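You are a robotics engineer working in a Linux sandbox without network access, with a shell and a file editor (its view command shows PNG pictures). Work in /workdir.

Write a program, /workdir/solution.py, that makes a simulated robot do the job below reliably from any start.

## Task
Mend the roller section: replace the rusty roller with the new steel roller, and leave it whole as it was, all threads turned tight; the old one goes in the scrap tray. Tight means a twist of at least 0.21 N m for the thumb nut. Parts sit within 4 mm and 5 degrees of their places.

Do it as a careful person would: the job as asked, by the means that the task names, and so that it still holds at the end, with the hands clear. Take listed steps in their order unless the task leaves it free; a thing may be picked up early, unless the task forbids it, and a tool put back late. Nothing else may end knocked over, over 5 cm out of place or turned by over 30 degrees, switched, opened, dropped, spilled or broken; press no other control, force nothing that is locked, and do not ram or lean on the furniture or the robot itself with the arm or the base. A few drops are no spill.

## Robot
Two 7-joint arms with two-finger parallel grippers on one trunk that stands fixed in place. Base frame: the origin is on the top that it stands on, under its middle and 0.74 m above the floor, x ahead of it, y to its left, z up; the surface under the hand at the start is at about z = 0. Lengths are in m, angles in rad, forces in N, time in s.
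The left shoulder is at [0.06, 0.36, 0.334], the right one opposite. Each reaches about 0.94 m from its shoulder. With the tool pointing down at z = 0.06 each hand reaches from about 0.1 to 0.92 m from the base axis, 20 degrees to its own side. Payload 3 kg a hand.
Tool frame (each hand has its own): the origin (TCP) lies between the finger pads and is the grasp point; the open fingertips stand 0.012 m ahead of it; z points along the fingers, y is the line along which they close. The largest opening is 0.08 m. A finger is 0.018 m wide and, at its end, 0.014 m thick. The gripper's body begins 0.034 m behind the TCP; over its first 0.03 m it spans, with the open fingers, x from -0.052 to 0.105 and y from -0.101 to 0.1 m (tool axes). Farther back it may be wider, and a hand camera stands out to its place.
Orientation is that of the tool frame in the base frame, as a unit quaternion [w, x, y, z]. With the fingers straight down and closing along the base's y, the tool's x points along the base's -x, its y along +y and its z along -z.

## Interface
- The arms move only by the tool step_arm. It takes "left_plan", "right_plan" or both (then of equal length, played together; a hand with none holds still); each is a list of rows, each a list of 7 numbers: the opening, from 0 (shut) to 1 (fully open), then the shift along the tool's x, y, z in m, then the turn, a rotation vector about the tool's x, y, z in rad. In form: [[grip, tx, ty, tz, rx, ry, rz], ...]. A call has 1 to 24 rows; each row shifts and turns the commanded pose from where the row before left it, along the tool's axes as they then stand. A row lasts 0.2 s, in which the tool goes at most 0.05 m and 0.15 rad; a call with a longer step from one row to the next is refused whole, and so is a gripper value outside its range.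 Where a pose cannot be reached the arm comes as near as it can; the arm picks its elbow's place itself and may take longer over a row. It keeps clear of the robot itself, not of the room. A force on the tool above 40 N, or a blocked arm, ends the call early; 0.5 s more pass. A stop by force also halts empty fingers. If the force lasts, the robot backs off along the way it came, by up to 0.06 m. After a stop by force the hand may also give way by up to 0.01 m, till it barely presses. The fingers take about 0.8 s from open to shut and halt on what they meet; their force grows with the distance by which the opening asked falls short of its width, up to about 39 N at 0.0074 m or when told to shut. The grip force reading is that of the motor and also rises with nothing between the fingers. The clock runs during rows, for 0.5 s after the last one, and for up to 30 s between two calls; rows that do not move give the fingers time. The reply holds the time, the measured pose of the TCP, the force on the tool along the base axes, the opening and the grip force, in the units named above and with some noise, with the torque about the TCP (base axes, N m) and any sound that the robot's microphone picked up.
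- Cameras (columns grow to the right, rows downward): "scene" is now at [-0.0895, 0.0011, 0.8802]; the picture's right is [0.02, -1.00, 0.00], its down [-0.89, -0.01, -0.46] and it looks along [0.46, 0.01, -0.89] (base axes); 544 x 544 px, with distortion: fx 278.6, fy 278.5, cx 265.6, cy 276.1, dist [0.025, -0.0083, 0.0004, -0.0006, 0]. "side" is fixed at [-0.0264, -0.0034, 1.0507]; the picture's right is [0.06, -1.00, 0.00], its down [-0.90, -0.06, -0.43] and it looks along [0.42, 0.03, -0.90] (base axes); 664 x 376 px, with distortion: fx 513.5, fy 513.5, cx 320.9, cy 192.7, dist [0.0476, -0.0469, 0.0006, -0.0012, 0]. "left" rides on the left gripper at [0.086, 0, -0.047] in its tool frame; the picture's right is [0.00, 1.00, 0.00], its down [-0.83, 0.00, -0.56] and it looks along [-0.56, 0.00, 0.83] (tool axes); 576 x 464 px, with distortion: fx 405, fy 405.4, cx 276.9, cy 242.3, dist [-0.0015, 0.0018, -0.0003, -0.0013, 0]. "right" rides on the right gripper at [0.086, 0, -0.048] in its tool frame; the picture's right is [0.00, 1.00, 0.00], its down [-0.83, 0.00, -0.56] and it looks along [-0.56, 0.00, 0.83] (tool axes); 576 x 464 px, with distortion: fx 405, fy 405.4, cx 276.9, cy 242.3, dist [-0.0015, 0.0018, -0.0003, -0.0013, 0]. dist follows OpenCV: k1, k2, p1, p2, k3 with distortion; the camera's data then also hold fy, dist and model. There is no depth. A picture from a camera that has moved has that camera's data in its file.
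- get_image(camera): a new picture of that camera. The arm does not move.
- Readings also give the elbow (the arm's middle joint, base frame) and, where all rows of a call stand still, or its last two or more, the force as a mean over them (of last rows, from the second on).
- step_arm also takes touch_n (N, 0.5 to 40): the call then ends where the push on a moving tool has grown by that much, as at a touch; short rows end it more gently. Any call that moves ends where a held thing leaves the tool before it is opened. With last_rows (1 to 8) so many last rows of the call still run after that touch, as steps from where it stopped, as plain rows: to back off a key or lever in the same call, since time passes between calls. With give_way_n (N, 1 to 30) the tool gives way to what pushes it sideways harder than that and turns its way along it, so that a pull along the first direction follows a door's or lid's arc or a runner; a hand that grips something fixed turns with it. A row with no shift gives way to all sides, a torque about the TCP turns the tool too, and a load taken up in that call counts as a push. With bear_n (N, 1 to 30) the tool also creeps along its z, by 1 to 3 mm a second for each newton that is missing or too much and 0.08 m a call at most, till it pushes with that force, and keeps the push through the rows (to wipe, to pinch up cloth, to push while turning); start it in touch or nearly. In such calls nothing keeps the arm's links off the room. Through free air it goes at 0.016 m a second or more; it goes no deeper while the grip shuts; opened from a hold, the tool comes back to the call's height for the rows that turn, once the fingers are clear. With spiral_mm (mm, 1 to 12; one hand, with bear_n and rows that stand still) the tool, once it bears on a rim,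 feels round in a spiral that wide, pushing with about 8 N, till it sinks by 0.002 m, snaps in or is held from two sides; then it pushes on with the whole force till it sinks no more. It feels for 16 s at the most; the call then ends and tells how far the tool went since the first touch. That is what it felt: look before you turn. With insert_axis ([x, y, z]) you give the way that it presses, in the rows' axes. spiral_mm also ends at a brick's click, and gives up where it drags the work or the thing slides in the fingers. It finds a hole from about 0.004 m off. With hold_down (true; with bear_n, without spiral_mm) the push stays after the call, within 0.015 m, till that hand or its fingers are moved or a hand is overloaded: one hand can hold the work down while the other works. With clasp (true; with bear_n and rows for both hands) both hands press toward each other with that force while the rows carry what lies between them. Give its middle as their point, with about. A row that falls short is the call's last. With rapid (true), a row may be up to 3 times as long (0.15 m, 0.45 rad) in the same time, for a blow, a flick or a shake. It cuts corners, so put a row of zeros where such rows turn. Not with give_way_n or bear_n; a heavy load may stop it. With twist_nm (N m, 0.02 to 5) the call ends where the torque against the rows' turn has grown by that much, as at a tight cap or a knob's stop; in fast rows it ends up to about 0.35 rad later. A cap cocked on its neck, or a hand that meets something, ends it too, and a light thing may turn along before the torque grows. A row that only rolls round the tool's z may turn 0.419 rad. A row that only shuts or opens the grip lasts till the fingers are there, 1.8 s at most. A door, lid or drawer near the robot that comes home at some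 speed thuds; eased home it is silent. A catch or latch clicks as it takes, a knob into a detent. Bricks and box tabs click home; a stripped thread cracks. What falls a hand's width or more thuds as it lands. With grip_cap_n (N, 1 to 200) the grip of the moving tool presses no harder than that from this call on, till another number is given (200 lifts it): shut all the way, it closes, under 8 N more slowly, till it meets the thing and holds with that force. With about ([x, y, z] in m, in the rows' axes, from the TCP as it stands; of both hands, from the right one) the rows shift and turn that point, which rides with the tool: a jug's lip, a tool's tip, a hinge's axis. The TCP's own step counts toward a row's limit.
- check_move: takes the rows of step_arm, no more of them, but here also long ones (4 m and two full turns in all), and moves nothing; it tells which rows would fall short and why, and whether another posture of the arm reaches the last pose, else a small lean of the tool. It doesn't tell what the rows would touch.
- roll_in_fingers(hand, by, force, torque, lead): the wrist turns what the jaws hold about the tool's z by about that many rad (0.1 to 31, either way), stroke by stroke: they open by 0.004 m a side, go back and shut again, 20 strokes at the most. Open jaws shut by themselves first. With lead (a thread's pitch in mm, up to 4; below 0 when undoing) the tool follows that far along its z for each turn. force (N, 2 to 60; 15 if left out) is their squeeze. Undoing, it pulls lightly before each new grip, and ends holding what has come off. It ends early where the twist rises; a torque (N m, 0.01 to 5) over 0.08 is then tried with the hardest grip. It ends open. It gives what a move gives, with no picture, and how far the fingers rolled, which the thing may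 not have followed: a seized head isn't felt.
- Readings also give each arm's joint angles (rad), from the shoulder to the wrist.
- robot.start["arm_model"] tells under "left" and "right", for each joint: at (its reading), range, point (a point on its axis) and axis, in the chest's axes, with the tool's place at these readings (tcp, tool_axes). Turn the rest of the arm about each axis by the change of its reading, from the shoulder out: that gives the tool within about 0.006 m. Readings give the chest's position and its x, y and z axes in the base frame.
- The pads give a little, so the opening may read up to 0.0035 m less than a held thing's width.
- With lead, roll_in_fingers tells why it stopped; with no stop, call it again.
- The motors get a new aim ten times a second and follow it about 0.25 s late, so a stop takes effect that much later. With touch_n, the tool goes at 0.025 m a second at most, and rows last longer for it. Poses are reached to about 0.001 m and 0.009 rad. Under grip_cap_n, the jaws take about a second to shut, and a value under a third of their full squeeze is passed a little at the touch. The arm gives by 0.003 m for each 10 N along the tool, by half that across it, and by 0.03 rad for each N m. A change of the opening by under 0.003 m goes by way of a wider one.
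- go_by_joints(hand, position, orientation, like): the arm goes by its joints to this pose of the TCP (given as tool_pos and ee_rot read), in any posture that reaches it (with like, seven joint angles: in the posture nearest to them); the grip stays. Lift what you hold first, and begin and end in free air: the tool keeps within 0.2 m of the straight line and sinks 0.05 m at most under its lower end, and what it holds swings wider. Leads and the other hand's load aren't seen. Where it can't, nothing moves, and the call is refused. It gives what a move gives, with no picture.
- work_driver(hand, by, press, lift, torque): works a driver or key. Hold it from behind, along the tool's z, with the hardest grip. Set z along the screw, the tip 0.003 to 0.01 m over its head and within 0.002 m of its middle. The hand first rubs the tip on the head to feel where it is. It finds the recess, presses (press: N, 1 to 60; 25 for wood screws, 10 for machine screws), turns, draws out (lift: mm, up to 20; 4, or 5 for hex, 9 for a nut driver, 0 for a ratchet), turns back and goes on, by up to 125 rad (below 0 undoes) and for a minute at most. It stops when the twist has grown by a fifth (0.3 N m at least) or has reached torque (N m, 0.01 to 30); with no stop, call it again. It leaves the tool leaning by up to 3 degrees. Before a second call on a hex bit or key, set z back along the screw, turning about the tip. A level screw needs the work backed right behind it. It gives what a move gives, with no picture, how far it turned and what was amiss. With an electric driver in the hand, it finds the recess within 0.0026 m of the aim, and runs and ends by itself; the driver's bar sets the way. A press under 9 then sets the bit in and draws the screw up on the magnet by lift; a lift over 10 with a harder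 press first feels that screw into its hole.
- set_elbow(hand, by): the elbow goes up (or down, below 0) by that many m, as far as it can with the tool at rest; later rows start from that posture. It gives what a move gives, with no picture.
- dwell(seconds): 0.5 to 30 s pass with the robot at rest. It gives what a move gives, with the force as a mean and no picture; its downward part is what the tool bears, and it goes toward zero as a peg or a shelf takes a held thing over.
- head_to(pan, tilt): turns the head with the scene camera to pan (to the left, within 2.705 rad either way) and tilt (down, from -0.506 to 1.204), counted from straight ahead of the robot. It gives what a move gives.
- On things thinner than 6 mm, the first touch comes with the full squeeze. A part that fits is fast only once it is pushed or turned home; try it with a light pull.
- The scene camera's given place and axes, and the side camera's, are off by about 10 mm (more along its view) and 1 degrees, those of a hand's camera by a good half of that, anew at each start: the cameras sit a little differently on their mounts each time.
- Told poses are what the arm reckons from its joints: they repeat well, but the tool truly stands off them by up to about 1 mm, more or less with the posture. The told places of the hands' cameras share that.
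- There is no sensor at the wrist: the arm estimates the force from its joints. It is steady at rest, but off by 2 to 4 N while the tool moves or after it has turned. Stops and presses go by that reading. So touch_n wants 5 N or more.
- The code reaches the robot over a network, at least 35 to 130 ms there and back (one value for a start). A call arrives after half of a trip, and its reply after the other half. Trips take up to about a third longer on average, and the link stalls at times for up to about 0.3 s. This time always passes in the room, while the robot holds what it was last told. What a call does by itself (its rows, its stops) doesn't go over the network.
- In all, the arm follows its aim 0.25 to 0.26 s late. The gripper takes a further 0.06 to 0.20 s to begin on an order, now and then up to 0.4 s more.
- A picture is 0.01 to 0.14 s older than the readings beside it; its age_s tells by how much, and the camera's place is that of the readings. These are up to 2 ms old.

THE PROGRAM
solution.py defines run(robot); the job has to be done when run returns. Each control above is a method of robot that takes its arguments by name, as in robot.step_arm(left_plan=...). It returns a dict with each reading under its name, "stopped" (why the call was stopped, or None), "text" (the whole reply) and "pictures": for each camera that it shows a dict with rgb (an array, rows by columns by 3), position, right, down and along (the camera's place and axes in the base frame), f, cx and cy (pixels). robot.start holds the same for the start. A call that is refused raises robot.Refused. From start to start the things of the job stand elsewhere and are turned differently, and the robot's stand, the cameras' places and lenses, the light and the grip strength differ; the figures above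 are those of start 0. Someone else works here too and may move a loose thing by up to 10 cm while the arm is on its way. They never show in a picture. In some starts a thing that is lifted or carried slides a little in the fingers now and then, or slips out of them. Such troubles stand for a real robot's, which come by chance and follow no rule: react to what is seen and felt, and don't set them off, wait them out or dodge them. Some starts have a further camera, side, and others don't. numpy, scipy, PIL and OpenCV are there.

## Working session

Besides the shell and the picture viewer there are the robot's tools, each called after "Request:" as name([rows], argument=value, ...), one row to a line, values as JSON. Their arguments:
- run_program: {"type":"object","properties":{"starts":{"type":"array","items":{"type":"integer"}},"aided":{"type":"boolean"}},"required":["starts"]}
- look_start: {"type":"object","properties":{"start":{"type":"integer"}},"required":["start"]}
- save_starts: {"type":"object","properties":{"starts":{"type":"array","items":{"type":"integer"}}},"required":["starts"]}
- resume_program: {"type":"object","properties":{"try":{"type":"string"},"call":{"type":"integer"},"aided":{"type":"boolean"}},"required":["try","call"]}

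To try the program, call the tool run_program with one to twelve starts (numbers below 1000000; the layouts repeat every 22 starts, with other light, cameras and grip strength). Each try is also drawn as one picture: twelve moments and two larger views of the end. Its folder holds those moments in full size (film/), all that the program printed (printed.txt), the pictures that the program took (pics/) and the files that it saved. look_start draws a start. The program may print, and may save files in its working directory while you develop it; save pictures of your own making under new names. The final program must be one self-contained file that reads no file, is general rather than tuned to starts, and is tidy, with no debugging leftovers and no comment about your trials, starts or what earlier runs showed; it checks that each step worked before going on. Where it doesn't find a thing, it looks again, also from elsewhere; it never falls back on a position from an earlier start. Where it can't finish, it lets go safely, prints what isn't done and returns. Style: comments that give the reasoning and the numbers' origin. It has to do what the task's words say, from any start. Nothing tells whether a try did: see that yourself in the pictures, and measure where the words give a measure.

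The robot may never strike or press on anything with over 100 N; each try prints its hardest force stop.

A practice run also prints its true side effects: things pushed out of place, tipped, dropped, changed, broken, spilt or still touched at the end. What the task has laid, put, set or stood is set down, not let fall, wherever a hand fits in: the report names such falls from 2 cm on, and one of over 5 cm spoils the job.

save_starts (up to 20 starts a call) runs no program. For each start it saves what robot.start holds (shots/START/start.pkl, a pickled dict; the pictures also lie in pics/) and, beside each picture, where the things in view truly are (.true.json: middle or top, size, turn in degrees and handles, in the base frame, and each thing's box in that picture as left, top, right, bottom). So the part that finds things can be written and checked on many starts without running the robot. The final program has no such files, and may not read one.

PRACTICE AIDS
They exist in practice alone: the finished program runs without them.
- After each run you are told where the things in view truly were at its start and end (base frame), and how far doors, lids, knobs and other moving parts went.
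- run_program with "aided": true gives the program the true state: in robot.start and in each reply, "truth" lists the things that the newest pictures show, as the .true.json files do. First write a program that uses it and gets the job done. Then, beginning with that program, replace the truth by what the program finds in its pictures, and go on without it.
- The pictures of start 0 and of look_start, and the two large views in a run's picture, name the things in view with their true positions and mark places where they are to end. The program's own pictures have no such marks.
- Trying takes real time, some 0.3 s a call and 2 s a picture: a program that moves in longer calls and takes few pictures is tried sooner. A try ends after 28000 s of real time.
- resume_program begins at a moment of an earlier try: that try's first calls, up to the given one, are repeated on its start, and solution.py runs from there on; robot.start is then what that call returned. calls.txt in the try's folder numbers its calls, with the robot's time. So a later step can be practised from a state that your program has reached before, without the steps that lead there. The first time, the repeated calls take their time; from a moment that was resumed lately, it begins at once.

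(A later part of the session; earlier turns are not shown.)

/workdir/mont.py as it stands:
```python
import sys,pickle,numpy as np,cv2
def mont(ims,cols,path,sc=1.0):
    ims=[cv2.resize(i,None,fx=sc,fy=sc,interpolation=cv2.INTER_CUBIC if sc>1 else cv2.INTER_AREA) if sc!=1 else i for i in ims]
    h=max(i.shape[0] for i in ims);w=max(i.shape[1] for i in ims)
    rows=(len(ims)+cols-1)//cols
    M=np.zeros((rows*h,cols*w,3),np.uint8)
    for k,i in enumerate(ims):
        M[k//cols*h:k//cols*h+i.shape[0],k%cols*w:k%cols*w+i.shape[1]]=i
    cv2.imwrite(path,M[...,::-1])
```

```bash
cd /workdir; ls -la; ls runs; ls -la --time-style=full-iso runs/010_*/data.pkl; cat lib1.py
```

```text
total 96
drwxr-xr-x  7 agent agent 4096 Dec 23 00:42 .
drwxr-xr-x 22 root  root  4096 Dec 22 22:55 ..
-rw-r--r--  1 agent agent 1441 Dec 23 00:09 ex1.py
-rw-r--r--  1 agent agent 1235 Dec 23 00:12 ex2.py
-rw-r--r--  1 agent agent 1680 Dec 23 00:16 ex3.py
-rw-r--r--  1 agent agent 1259 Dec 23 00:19 ex4.py
-rw-r--r--  1 agent agent 1217 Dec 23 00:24 ex5.py
-rw-r--r--  1 agent agent 1225 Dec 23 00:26 ex6.py
-rw-r--r--  1 agent agent 1030 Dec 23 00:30 ex7.py
-rw-r--r--  1 agent agent 2794 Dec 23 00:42 ex8.py
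-rw-r--r--  1 agent agent  883 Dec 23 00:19 exc.py
-rw-r--r--  1 agent agent 1571 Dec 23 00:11 kin.py
-rw-r--r--  1 agent agent 2120 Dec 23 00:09 lib0.py
-rw-r--r--  1 agent agent 3549 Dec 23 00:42 lib1.py
-rw-r--r--  1 agent agent  474 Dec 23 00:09 mont.py
drwxr-xr-x  2 agent agent 4096 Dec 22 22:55 pics
drwxr-xr-x 15 agent agent 4096 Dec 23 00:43 runs
drwxr-xr-x 42 agent agent 4096 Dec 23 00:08 shots
-rw-r--r--  1 agent agent  476 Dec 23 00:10 show.py
-rw-r--r--  1 agent agent 6343 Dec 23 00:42 solution.py
drwxr-xr-x  3 agent agent 4096 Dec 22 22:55 start0
-rw-r--r--  1 agent agent  618 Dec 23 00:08 tl.py
drwxr-xr-x  2 agent agent 4096 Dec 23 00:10 v
003_start0
004_start0
005_start0
006_start0
007_start0
008_start0
009_start0
010_start1
010_start13
010_start19
010_start21
010_start4
010_start5
-rw-r--r-- 1 agent agent 9822878 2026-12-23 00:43:56.583980395 +0000 runs/010_start1/data.pkl
-rw-r--r-- 1 agent agent 9823003 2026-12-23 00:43:47.395980808 +0000 runs/010_start13/data.pkl
-rw-r--r-- 1 agent agent 9824065 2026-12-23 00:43:57.087980373 +0000 runs/010_start19/data.pkl
-rw-r--r-- 1 agent agent 9823458 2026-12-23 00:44:11.423979729 +0000 runs/010_start21/data.pkl
-rw-r--r-- 1 agent agent 9823374 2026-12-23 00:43:51.383980629 +0000 runs/010_start4/data.pkl
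-rw-r--r-- 1 agent agent 9824021 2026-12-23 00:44:08.743979849 +0000 runs/010_start5/data.pkl
import numpy as np, cv2, pickle
from scipy.spatial.transform import Rotation

def turn(vector):
    return Rotation.from_rotvec(vector).as_matrix()
def about_z(angle):
    return turn([0,0,angle])
def wrap(a):
    return (a+np.pi)%(2*np.pi)-np.pi
DOWN=np.diag([-1.0,1.0,-1.0])
def axes(yaw,lean=(0,0)):
    return about_z(yaw)@DOWN@turn([lean[0],lean[1],0])

class Arm:
    def __init__(self,robot,side):
        self.robot,self.side=robot,side
        self.sign=1 if side=='left' else -1
        self.shoulder=np.array(robot.start['arm_model'][side]['point'][1])+robot.start['chest position']
        self.read(robot.start); self.grip=min(1.0,self.gap/0.08)
    def read(self,reply):
        self.reply=reply
        w,x,y,z=reply[self.side+'_ee_rot']
        self.pos=np.array(reply[self.side+'_tool_pos']); self.R=Rotation.from_quat([x,y,z,w]).as_matrix()
        self.gap=reply[self.side+'_finger_gap']; self.joints=np.array(reply[self.side+'_joint angles'])
        self.force=np.array(reply[self.side+'_wrist_force'])
        yaw=np.arctan2(-self.R[0,1],self.R[1,1])
        rough=self.bearing(self.pos)+self.sign*self.joints[6]
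        self.yaw=rough+wrap(yaw-rough)
        self.lean=Rotation.from_matrix(axes(self.yaw).T@self.R).as_rotvec()[:2]
    def bearing(self,p):
        return np.arctan2(p[1]-self.shoulder[1],p[0]-self.shoulder[0])
    def wind(self,p,yaw):
        mid=self.bearing(p)-self.sign*0.785
        return mid+wrap(yaw-mid)
    def play(self,rows,**o):
        for i in range(0,len(rows),24):
            rep=self.robot.step_arm(**{self.side+'_plan':[[float(v) for v in r] for r in rows[i:i+24]]},**o)
            self.read(rep)
            if rep['stopped']:
                print('STOPPED',rep['stopped']); return rep['stopped']
    def rows(self,way,step=0.045,rate=0.14):
        p,yaw,lean=self.pos,self.yaw,self.lean
        R=self.R; at=p; out=[]
        for q,y2,l2 in way:
            q=np.array(q,float); l2=np.array(l2,float)
            n=int(np.ceil(max(np.linalg.norm(q-p)/step,np.hypot(y2-yaw,np.linalg.norm(l2-lean))/rate,1)))
            for k in range(1,n+1):
                s=k/n
                pk=p+(q-p)*s; Rk=axes(yaw+(y2-yaw)*s,lean+(l2-lean)*s)
                out.append([self.grip,*(R.T@(pk-at)),*Rotation.from_matrix(R.T@Rk).as_rotvec()])
                at,R=pk,Rk
            p,yaw,lean=q,y2,l2
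        return out
    def go(self,p,yaw=None,lean=(0,0),grip=None,step=0.045,**o):
        if grip is not None: self.grip=grip
        yaw=self.yaw if yaw is None else self.wind(p,yaw)
        p=np.array(p,float)
        way=[]
        a,b=self.pos-self.shoulder,p-self.shoulder
        least=min(np.hypot(*a[:2]),np.hypot(*b[:2]),0.34)
        ts=np.linspace(0,1,7)[1:-1]
        if min(np.hypot(*(a+(b-a)*t)[:2]) for t in ts)<least-0.005:
            for t in ts:
                m=a+(b-a)*t; m[:2]*=max(1,least/np.hypot(*m[:2]))
                way.append((m+self.shoulder,self.yaw+(yaw-self.yaw)*t,self.lean+(np.array(lean)-self.lean)*t))
        return self.play(self.rows(way+[(p,yaw,lean)],step),**o)
    def jaws(self,grip,hold=1):
        self.grip=grip
        return self.play([[grip,0,0,0,0,0,0]]*(1+hold))
    def home(self):
        self.go([self.pos[0],self.pos[1],max(self.pos[2],0.36)])
        self.go(self.shoulder*[1,1,0]+[0.225,self.sign*0.39,0.36],self.sign*1.05)
    def log(self,tag):
        print(tag,self.side,'t',self.reply['t'],self.pos,'yaw %.3f'%self.yaw,np.round(self.lean,3),'F',self.force,'gap',self.gap,self.reply[self.side+'_finger_force'],'q',self.joints)
```

```bash
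cd /workdir; cat ex8.py; cat kin.py; cat show.py; cat tl.py; cat exc.py
```

```text
def run(robot):
    A={s:Arm(robot,s) for s in ('left','right')}
    DATA=[]
    def shot(cam,tag):
        r=robot.get_image(camera=cam)
        a=A.get(cam)
        DATA.append(dict(tag=tag,cam=cam,pic=r['pictures'][cam],truth=r['truth'],pos=None if a is None else a.pos,R=None if a is None else a.R,gap=None if a is None else a.gap))
        if a: a.log(tag)
        return r['truth']
    for a in A.values(): a.home(); a.log('home')
    robot.head_to(pan=0,tilt=1.1)
    T=shot('scene','survey')
    fr=[t for t in T if t['name']=='roller section frame'][0]
    c=np.array(fr['centre'])*[1,1,0]; phi=np.radians(fr['yaw']+90)
    def newr(T):
        return [t for t in T if t['name']=='steel roller' and t['centre'][2]<0.04]
    new=newr(T+robot.start['truth'])[0]
    a=A['right' if c[1]>0 else 'left']
    F=lambda u,v,z: c+about_z(phi)@[u,v,z]
    a.go(F(-0.02,0,0.33),phi); shot(a.side,'cal')
    v=-a.sign*0.114
    a.go(F(0,v*0.8,0.19),phi-a.sign*1.57); shot(a.side,'cal')
    a.go(F(0,v,0.13),phi); shot(a.side,'cal')
    a.go(F(0,v*0.8,0.17),phi-a.sign*3.14); shot(a.side,'cal')
    a.go(F(0,v*0.5,0.2),phi+a.sign*0.7); shot(a.side,'cal')
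    a.go(F(0,v,0.11),phi); shot(a.side,'cal')
    p=np.array(new['centre']); 
    b=A['right'] if np.hypot(*(p-A['right'].shoulder)[:2])<0.82 else A['left']
    if b is not a: a.home()
    def plan(new):
        p=np.array(new['centre']); psi=np.radians(new['yaw'])
        if np.cos(psi-b.bearing(p))<0: psi+=np.pi
        return p-0.035*np.array([np.cos(psi),np.sin(psi),0]),psi
    g,psi=plan(new)
    back=-np.array([np.cos(psi),np.sin(psi),0])
    b.go([b.pos[0],b.pos[1],max(0.2,b.pos[2])])
    b.go(g*[1,1,0]+back*0.08+[0,0,0.28],psi); T=shot(b.side,'roller far')
    if newr(T): g,psi=plan(newr(T)[0]); back=-np.array([np.cos(psi),np.sin(psi),0])
    b.go(g+back*0.02+[0,0,0.11],psi); T=shot(b.side,'roller near')
    if newr(T): g,psi=plan(newr(T)[0])
    rows=b.rows([(g+[0,0,0.003],b.wind(g,psi),(0,0)),(g+[0.3,0.3,0.1],b.wind(g,psi),(0,0))],step=1,rate=3)
    r=robot.check_move(**{b.side+'_plan':[[float(x) for x in r] for r in rows]}); print({k:v for k,v in r.items() if k!='truth'})
    b.go(g+[0,0,0.05],psi,grip=0.8)
    b.go(g+[0,0,0.003],psi,step=0.01); b.log('at'); print(g,psi)
    b.jaws(0,2); b.log('shut')
    b.go(b.pos+[0,0,0.08],step=0.02); b.jaws(0,3); T=shot(b.side,'held'); print(newr(T+[]),[t for t in T if t['name']=='steel roller' and t['centre'][2]>0.06])
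    b.go(b.pos*[1,1,0]+[0,0,0.115])
    k=F(-0.0375,0,0.115); y=phi+np.pi/2 if b.side=='right' else phi-np.pi/2
    b.go(k-0.035*np.array([np.cos(y),np.sin(y),0]),y,step=0.03); T=shot(b.side,'held over');print([t for t in T if t['name']=='steel roller' and t['centre'][2]>0.06])
    shot('scene','held over')
    pickle.dump(DATA,open('data.pkl','wb'))
import numpy as np, pickle
from scipy.spatial.transform import Rotation as Rot
def rv(a,t):
    K=np.array([[0,-a[2],a[1]],[a[2],0,-a[0]],[-a[1],a[0],0]])
    return np.eye(3)+np.sin(t)*K+(1-np.cos(t))*K@K
class Kin:
    def __init__(s,start,side):
        m=start['arm_model'][side]
        c=np.array(start['chest position'])
        s.at=np.array(m['at']); s.rng=np.array(m['range'])
        s.pt=np.array(m['point'])+c; s.ax=np.array(m['axis']); s.ax/=np.linalg.norm(s.ax,axis=1)[:,None]
        s.tcp=np.array(m['tcp'])+c; s.R0=np.array(m['tool_axes']).T
    def fk(s,q):
        R=np.eye(3);t=np.zeros(3);P=[];A=[]
        for i in range(7):
            P.append(R@s.pt[i]+t);A.append(R@s.ax[i])
            Q=rv(s.ax[i],q[i]-s.at[i])
            t=t+R@(s.pt[i]-Q@s.pt[i]);R=R@Q
        return R@s.tcp+t,R@s.R0,np.array(P),np.array(A)
    def ik(s,p,R,q0,margin=0.05,n=100,pull=None):
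        q=np.array(q0,float)
        lo,hi=s.rng[:,0]+margin,s.rng[:,1]-margin
        for k in range(n):
            t,Q,P,A=s.fk(q)
            e=np.r_[p-t,0.3*Rot.from_matrix(R@Q.T).as_rotvec()]
            if np.linalg.norm(e)<2e-4: return q,0
            J=np.vstack([np.cross(A,t-P).T,0.3*A.T])
            free=np.ones(7)
            for _ in range(3):
                Jf=J*free
                d=Jf.T@np.linalg.solve(Jf@Jf.T+1e-4*np.eye(6),e)
                bad=((q<=lo)&(d<0))|((q>=hi)&(d>0))
                if not bad.any():break
                free[bad]=0
            d*=min(1,0.4/np.abs(d).max())
            q=np.clip(q+d,lo,hi)
        return q,np.linalg.norm(e)
import sys,glob,cv2,os
from mont import mont
# show.py rundir out cols scale names...
d,out,cols,sc=sys.argv[1:5]
names=sys.argv[5:]
fs=[f for f in sorted(glob.glob(d+'/pics/*.png')) if (not names and not os.path.basename(f).startswith('000')) or any(os.path.basename(f).startswith(n) for n in names)]
ims=[]
for f in fs:
    i=cv2.imread(f)[...,::-1].copy(); cv2.putText(i,os.path.basename(f)[:-4],(3,14),0,0.5,(0,255,255),1); ims.append(i)
mont(ims,int(cols),out,float(sc))
import json,glob,sys,pickle
for s in range(40):
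    th={}
    L=[]
    for f in glob.glob(f'shots/{s}/pics/*.true.json'):
        for t in json.load(open(f))['things']:
            if 'centre' in t:
                k=(t['name'],tuple(t['centre']))
                th[k]=t
    st=pickle.load(open(f'shots/{s}/start.pkl','rb'))
    print('---',s,st['left_tool_pos'],st['right_tool_pos'],st['chest position'],st['head pan, tilt'],[c for c in ('scene','side','left','right') if c in st])
    if s<22:
      for k,t in sorted(th.items()):
        print('   ',t['name'],t['centre'],t.get('size'),t.get('yaw'),t.get('tilt'))
def shot(A,tag,names=('thumb nut','roller section frame','yellow keeper bar')):
    A.log(tag)
    r=A.r.get_image(camera=A.side)
    if 'truth' in r: print('   ',[(t['name'][:8],t['centre'],t['yaw'],t['tilt']) for t in r['truth'] if t['name'] in names])
    return r
def txt(rep):
    print('\n'.join(l for l in rep['text'].split('\n') if not l.startswith(('left_','right_','chest','head'))))
def spin(A,by,dz,grip,pre=0,post=0,rate=0.4,**kw):
    k=int(np.ceil(abs(by)/rate))
    rows=[[grip,0,0,0,0,0,0]]*pre+[[grip,0,0,-dz/k,0,0,by/k]]*k+[[grip,0,0,0,0,0,0]]*post
    rep=A.r.step_arm(**{A.side+'_plan':rows},**kw); A.take(rep); A.grip=grip
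    A.p=A.p+[0,0,dz]; A.R=A.R@Rot.from_rotvec([0,0,by]).as_matrix()
    if rep['stopped']: print(rep['stopped']); A.sync()
    return rep
def settle(A,p,R,n=2):
    for k in range(n):
        A.sync(); A.go(p,R,hold=1); A.log('  settle')
```

```bash
cd /workdir; cat mont.py; python3 - <<'E'
import pickle,numpy as np
from mont import mont
import cv2
D=pickle.load(open('runs/010_start5/data.pkl','rb'))
ims=[]
for d in D:
    i=d['pic']['rgb'].copy(); cv2.putText(i,d['tag'],(3,14),0,0.5,(0,255,255),1); ims.append(i)
    print(d['tag'],d['cam'],d['pos'],{k:v for k,v in d['pic'].items() if k!='rgb'})
mont(ims,4,'v/a.png',0.8)
E
```

```text
import sys,pickle,numpy as np,cv2
def mont(ims,cols,path,sc=1.0):
    ims=[cv2.resize(i,None,fx=sc,fy=sc,interpolation=cv2.INTER_CUBIC if sc>1 else cv2.INTER_AREA) if sc!=1 else i for i in ims]
    h=max(i.shape[0] for i in ims);w=max(i.shape[1] for i in ims)
    rows=(len(ims)+cols-1)//cols
    M=np.zeros((rows*h,cols*w,3),np.uint8)
    for k,i in enumerate(ims):
        M[k//cols*h:k//cols*h+i.shape[0],k%cols*w:k%cols*w+i.shape[1]]=i
    cv2.imwrite(path,M[...,::-1])
survey scene None {'position': array([-8.990e-02,  1.000e-04,  8.798e-01]), 'right': array([ 0.0013, -1.    ,  0.    ]), 'down': array([-0.8904, -0.0011, -0.4552]), 'along': array([ 4.552e-01,  6.000e-04, -8.904e-01]), 'f': 249.0, 'cx': 265.6, 'cy': 276.1, 'fy': 248.9, 'dist': array([ 0.025 , -0.0083,  0.0004, -0.0006,  0.    ]), 'model': 'radial', 'age_s': 0.048}
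cal right [0.3664 0.0602 0.3289] {'position': array([0.2834, 0.0783, 0.3763]), 'right': array([0.2137, 0.9769, 0.0011]), 'down': array([ 0.8109, -0.178 ,  0.5576]), 'along': array([ 0.5448, -0.1182, -0.8301]), 'f': 405.0, 'cx': 276.9, 'cy': 242.3, 'fy': 405.4, 'dist': array([-0.0015,  0.0018, -0.0003, -0.0013,  0.    ]), 'model': 'radial', 'age_s': 0.034}
cal right [0.4038 0.1461 0.1897] {'position': array([0.3864, 0.0622, 0.2369]), 'right': array([-0.9794,  0.2019, -0.0061]), 'down': array([0.1637, 0.811 , 0.5617]), 'along': array([ 0.1184,  0.5492, -0.8273]), 'f': 405.0, 'cx': 276.9, 'cy': 242.3, 'fy': 405.4, 'dist': array([-0.0015,  0.0018, -0.0003, -0.0013,  0.    ]), 'model': 'radial', 'age_s': 0.03}
cal right [0.4093 0.1684 0.1301] {'position': array([0.3263, 0.1865, 0.1777]), 'right': array([ 0.2121,  0.9772, -0.002 ]), 'down': array([ 0.8121, -0.1752,  0.5566]), 'along': array([ 0.5435, -0.1198, -0.8309]), 'f': 405.0, 'cx': 276.9, 'cy': 242.3, 'fy': 405.4, 'dist': array([-0.0015,  0.0018, -0.0003, -0.0013,  0.    ]), 'model': 'radial', 'age_s': 0.026}
cal right [0.4034 0.1458 0.1689] {'position': array([0.4874, 0.1278, 0.2169]), 'right': array([-2.066e-01, -9.785e-01, -9.000e-04]), 'down': array([-0.8147,  0.1715,  0.554 ]), 'along': array([-0.5419,  0.1151, -0.8325]), 'f': 405.0, 'cx': 276.9, 'cy': 242.3, 'fy': 405.4, 'dist': array([-0.0015,  0.0018, -0.0003, -0.0013,  0.    ]), 'model': 'radial', 'age_s': 0.023}
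cal right [0.3964 0.113  0.1999] {'position': array([0.3448, 0.1809, 0.2472]), 'right': array([ 0.7923,  0.6101, -0.0035]), 'down': array([ 0.5079, -0.6563,  0.5579]), 'along': array([ 0.338 , -0.4439, -0.8298]), 'f': 405.0, 'cx': 276.9, 'cy': 242.3, 'fy': 405.4, 'dist': array([-0.0015,  0.0018, -0.0003, -0.0013,  0.    ]), 'model': 'radial', 'age_s': 0.048}
cal right [0.4086 0.1681 0.1095] {'position': array([0.325 , 0.1855, 0.156 ]), 'right': array([ 0.2043,  0.9789, -0.0023]), 'down': array([ 0.8077, -0.1673,  0.5654]), 'along': array([ 0.5531, -0.1175, -0.8248]), 'f': 405.0, 'cx': 276.9, 'cy': 242.3, 'fy': 405.4, 'dist': array([-0.0015,  0.0018, -0.0003, -0.0013,  0.    ]), 'model': 'radial', 'age_s': 0.033}
roller far right [0.3661 0.2495 0.2801] {'position': array([0.4014, 0.1708, 0.327 ]), 'right': array([-0.9133, -0.4074, -0.0031]), 'down': array([-0.3384,  0.7542,  0.5627]), 'along': array([-0.2269,  0.5149, -0.8267]), 'f': 405.0, 'cx': 276.9, 'cy': 242.3, 'fy': 405.4, 'dist': array([-0.0015,  0.0018, -0.0003, -0.0013,  0.    ]), 'model': 'radial', 'age_s': 0.041}
roller near right [0.3425 0.3034 0.1383] {'position': array([0.377 , 0.2244, 0.1853]), 'right': array([-0.9145, -0.4045, -0.0017]), 'down': array([-0.3354,  0.756 ,  0.5621]), 'along': array([-0.2261,  0.5147, -0.827 ]), 'f': 405.0, 'cx': 276.9, 'cy': 242.3, 'fy': 405.4, 'dist': array([-0.0015,  0.0018, -0.0003, -0.0013,  0.    ]), 'model': 'radial', 'age_s': 0.048}
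held right [0.334  0.3225 0.1106] {'position': array([0.3698, 0.2446, 0.158 ]), 'right': array([-9.106e-01, -4.134e-01,  1.000e-04]), 'down': array([-0.3432,  0.7561,  0.5571]), 'along': array([-0.2304,  0.5073, -0.8304]), 'f': 405.0, 'cx': 276.9, 'cy': 242.3, 'fy': 405.4, 'dist': array([-0.0015,  0.0018, -0.0003, -0.0013,  0.    ]), 'model': 'radial', 'age_s': 0.027}
held over right [0.3401 0.0317 0.1141] {'position': array([ 0.3228, -0.0524,  0.1612]), 'right': array([-0.9779,  0.2089,  0.0091]), 'down': array([0.1777, 0.8072, 0.563 ]), 'along': array([ 0.1102,  0.5522, -0.8264]), 'f': 405.0, 'cx': 276.9, 'cy': 242.3, 'fy': 405.4, 'dist': array([-0.0015,  0.0018, -0.0003, -0.0013,  0.    ]), 'model': 'radial', 'age_s': 0.044}
held over scene None {'position': array([-8.990e-02,  1.000e-04,  8.798e-01]), 'right': array([ 0.0012, -1.    ,  0.    ]), 'down': array([-0.8904, -0.0011, -0.4552]), 'along': array([ 4.552e-01,  6.000e-04, -8.904e-01]), 'f': 249.0, 'cx': 265.6, 'cy': 276.1, 'fy': 248.9, 'dist': array([ 0.025 , -0.0083,  0.0004, -0.0006,  0.    ]), 'model': 'radial', 'age_s': 0.045}
```

View /workdir/v/a.png

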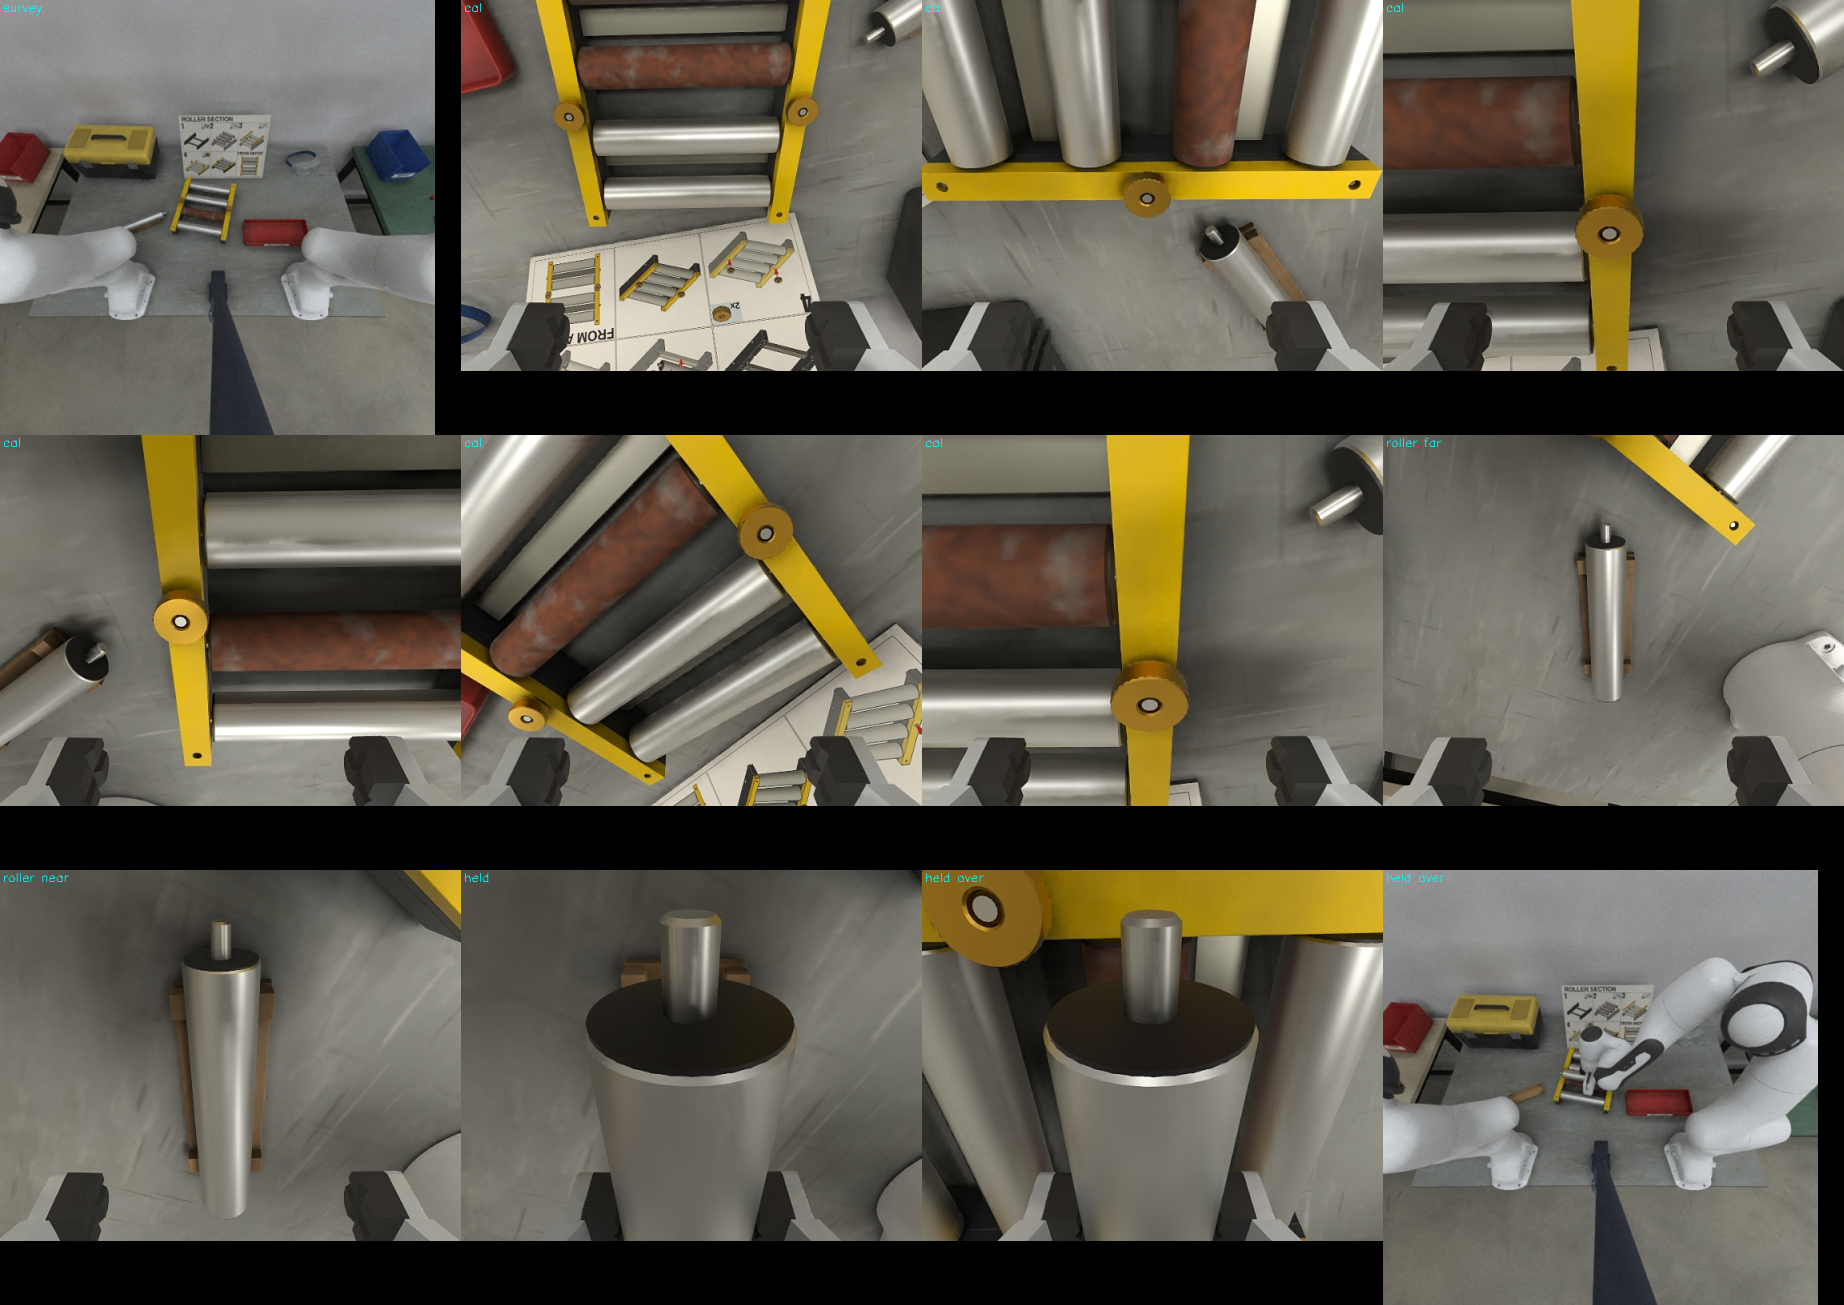

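```bash
cd /workdir; cat > lay.py <<'E'
import json,glob,pickle,numpy as np
def things(s):
    th={}
    for f in glob.glob(f'shots/{s}/pics/*.true.json'):
        for t in json.load(open(f))['things']:
            if 'centre' in t: th[(t['name'],tuple(t['centre']))]=t
    return list(th.values())
def layout(s):
    T=things(s)+ (things(s+22) if s+22<40 else [])
    g=lambda n:[t for t in T if t['name']==n]
    fr=g('roller section frame'); tr=[t for t in T if 'tray' in t['name']]
    nw=[t for t in g('steel roller') if t['centre'][2]<0.04]
    return fr[0] if fr else None,tr[0] if tr else None,nw[0] if nw else None,T
if __name__=='__main__':
    for s in range(22):
        fr,tr,nw,T=layout(s)
        st=pickle.load(open(f'shots/{s}/start.pkl','rb'))
        f=lambda t: None if t is None else (t['centre'],t['yaw'])
        print(s,'F',f(fr),'T',f(tr),'N',f(nw),st['chest position'],np.round(st['arm_model']['left']['point'][1],3))
    print(sorted({t['name'] for s in range(40) for t in things(s)}))
E
python3 lay.py; python3 - <<'E'
import pickle,numpy as np
st=pickle.load(open('/workdir/shots/0/start.pkl','rb'))
for k,v in st['arm_model']['right'].items(): print(k,np.round(v,3).tolist())
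print(st['arm_model']['left']['range'],st['arm_model']['left']['axis'])
E
```

```text
0 F ([0.354, 0.014, 0.039], -80.0) T ([0.265, -0.315, 0.02], -90.0) N ([0.273, 0.345, 0.028], -71.0) [-0.0002, 0.0, 0.3339] [0.06 0.36 0.  ]
1 F ([0.283, -0.036, 0.039], -94.0) T ([0.265, -0.365, 0.02], -90.0) N ([0.202, 0.291, 0.028], -104.0) [-0.0, -0.0, 0.334] [0.06 0.36 0.  ]
2 F ([0.224, -0.025, 0.039], -84.0) T ([0.265, -0.365, 0.02], -90.0) N ([0.343, 0.295, 0.028], -64.0) [0.0, -0.0, 0.3341] [0.06 0.36 0.  ]
3 F ([0.285, 0.085, 0.039], -84.0) T ([0.313, -0.144, 0.02], 0.0) N ([0.357, 0.388, 0.028], -74.0) [-0.0001, -0.0, 0.334] [0.06 0.36 0.  ]
4 F ([0.276, 0.13, 0.039], -81.0) T None N ([0.256, 0.428, 0.028], -56.0) [-0.0, -0.0001, 0.3341] [0.06 0.36 0.  ]
5 F ([0.385, 0.057, 0.039], -102.0) T ([0.265, -0.265, 0.02], -90.0) N ([0.32, 0.354, 0.028], -66.0) [0.0001, -0.0001, 0.334] [0.06 0.36 0.  ]
6 F ([0.341, -0.013, 0.039], -89.0) T ([0.265, -0.365, 0.02], -90.0) N ([0.245, 0.268, 0.028], -69.0) [-0.0001, -0.0002, 0.3339] [0.06 0.36 0.  ]
7 F ([0.266, -0.049, 0.039], -78.0) T ([0.265, -0.365, 0.02], -90.0) N ([0.331, 0.275, 0.028], -77.0) [0.0001, -0.0, 0.334] [0.06 0.36 0.  ]
8 F ([0.298, 0.003, 0.039], -77.0) T ([0.265, -0.365, 0.02], -90.0) N ([0.402, 0.345, 0.02], 93.0) [0.0001, -0.0001, 0.3341] [0.06 0.36 0.  ]
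9 F ([0.279, 0.081, 0.039], -86.0) T ([0.265, -0.265, 0.02], -90.0) N ([0.346, 0.383, 0.028], -76.0) [-0.0, 0.0, 0.334] [0.06 0.36 0.  ]
10 F ([0.282, 0.038, 0.039], -90.0) T ([0.265, -0.265, 0.02], -90.0) N ([0.386, 0.326, 0.02], 97.0) [-0.0, -0.0002, 0.334] [0.06 0.36 0.  ]
11 F ([0.309, -0.143, 0.039], -97.0) T ([0.265, -0.465, 0.02], -90.0) N ([0.176, 0.14, 0.028], -95.0) [-0.0, 0.0001, 0.334] [0.06 0.36 0.  ]
12 F ([0.311, 0.15, 0.039], -80.0) T ([0.265, -0.165, 0.02], -90.0) N ([0.422, 0.457, 0.02], 115.0) [-0.0001, 0.0, 0.3339] [0.06 0.36 0.  ]
13 F ([0.362, 0.07, 0.039], -88.0) T None N ([0.22, 0.329, 0.028], -125.0) [0.0001, -0.0, 0.334] [0.06 0.36 0.  ]
14 F ([0.376, -0.003, 0.039], -90.0) T ([0.265, -0.365, 0.02], -90.0) N ([0.205, 0.283, 0.028], -102.0) [0.0, -0.0001, 0.3343] [0.06 0.36 0.  ]
15 F ([0.336, -0.126, 0.039], -89.0) T ([0.265, -0.465, 0.02], -90.0) N ([0.174, 0.175, 0.02], 87.0) [0.0001, 0.0001, 0.3341] [0.06 0.36 0.  ]
16 F ([0.251, 0.037, 0.039], -89.0) T ([0.265, -0.265, 0.02], -90.0) N ([0.417, 0.256, 0.02], -12.0) [-0.0002, 0.0002, 0.3339] [0.06 0.36 0.  ]
17 F ([0.282, -0.134, 0.039], -88.0) T ([0.265, -0.465, 0.02], -90.0) N ([0.158, 0.145, 0.028], -120.0) [-0.0, -0.0, 0.3341] [0.06 0.36 0.  ]
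18 F ([0.317, -0.029, 0.039], -95.0) T ([0.265, -0.365, 0.02], -90.0) N ([0.265, 0.29, 0.028], -74.0) [0.0001, -0.0001, 0.3341] [0.06 0.36 0.  ]
19 F ([0.23, 0.064, 0.039], -85.0) T None N ([0.455, 0.361, 0.02], 43.0) [0.0, 0.0001, 0.3342] [0.06 0.36 0.  ]
20 F ([0.344, 0.066, 0.039], -94.0) T None N ([0.398, 0.338, 0.02], -116.0) [0.0001, 0.0001, 0.334] [0.06 0.36 0.  ]
21 F ([0.394, -0.027, 0.039], -91.0) T ([0.265, -0.365, 0.02], -90.0) N ([0.136, 0.16, 0.02], -90.0) [-0.0, -0.0001, 0.334] [0.06 0.36 0.  ]
['leaflet', 'roller cradle', 'roller section frame', 'rusty roller', 'safety goggles', 'scrap tray', 'steel roller', 'thumb nut', 'tool box', 'tool box lid', 'yellow keeper bar']
at [0.085, -0.432, 0.147, 2.517, 0.068, 1.051, 0.182]
range [[-2.862, 2.862], [-1.728, 1.728], [-2.862, 2.862], [0.105, 3.037], [-2.862, 2.862], [-0.576, 3.124], [-3.648, 2.077]]
point [[0.06, -0.36, 0.0], [0.06, -0.36, 0.0], [-0.072, -0.371, 0.287], [0.001, -0.353, 0.321], [0.368, -0.279, 0.203], [0.368, -0.279, 0.203], [0.455, -0.263, 0.096]]
axis [[0.0, 0.0, 1.0], [-0.085, 0.996, 0.0], [-0.418, -0.036, 0.908], [-0.216, 0.974, -0.061], [0.855, 0.158, -0.494], [-0.183, 0.983, -0.002], [0.003, -0.001, -1.0]]Traceback (most recent call last):
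  File "<stdin>", line 3, in <module>
    return _wrapfunc(a, 'round', decimals=decimals, out=out)
    return _wrapit(obj, method, *args, **kwds)
    result = getattr(arr, method)(*args, **kwds)
numpy._core._exceptions._UFuncOutputCastingError: Cannot cast ufunc 'multiply' output from dtype('float64') to dtype('bool') with casting rule 'same_kind'
```

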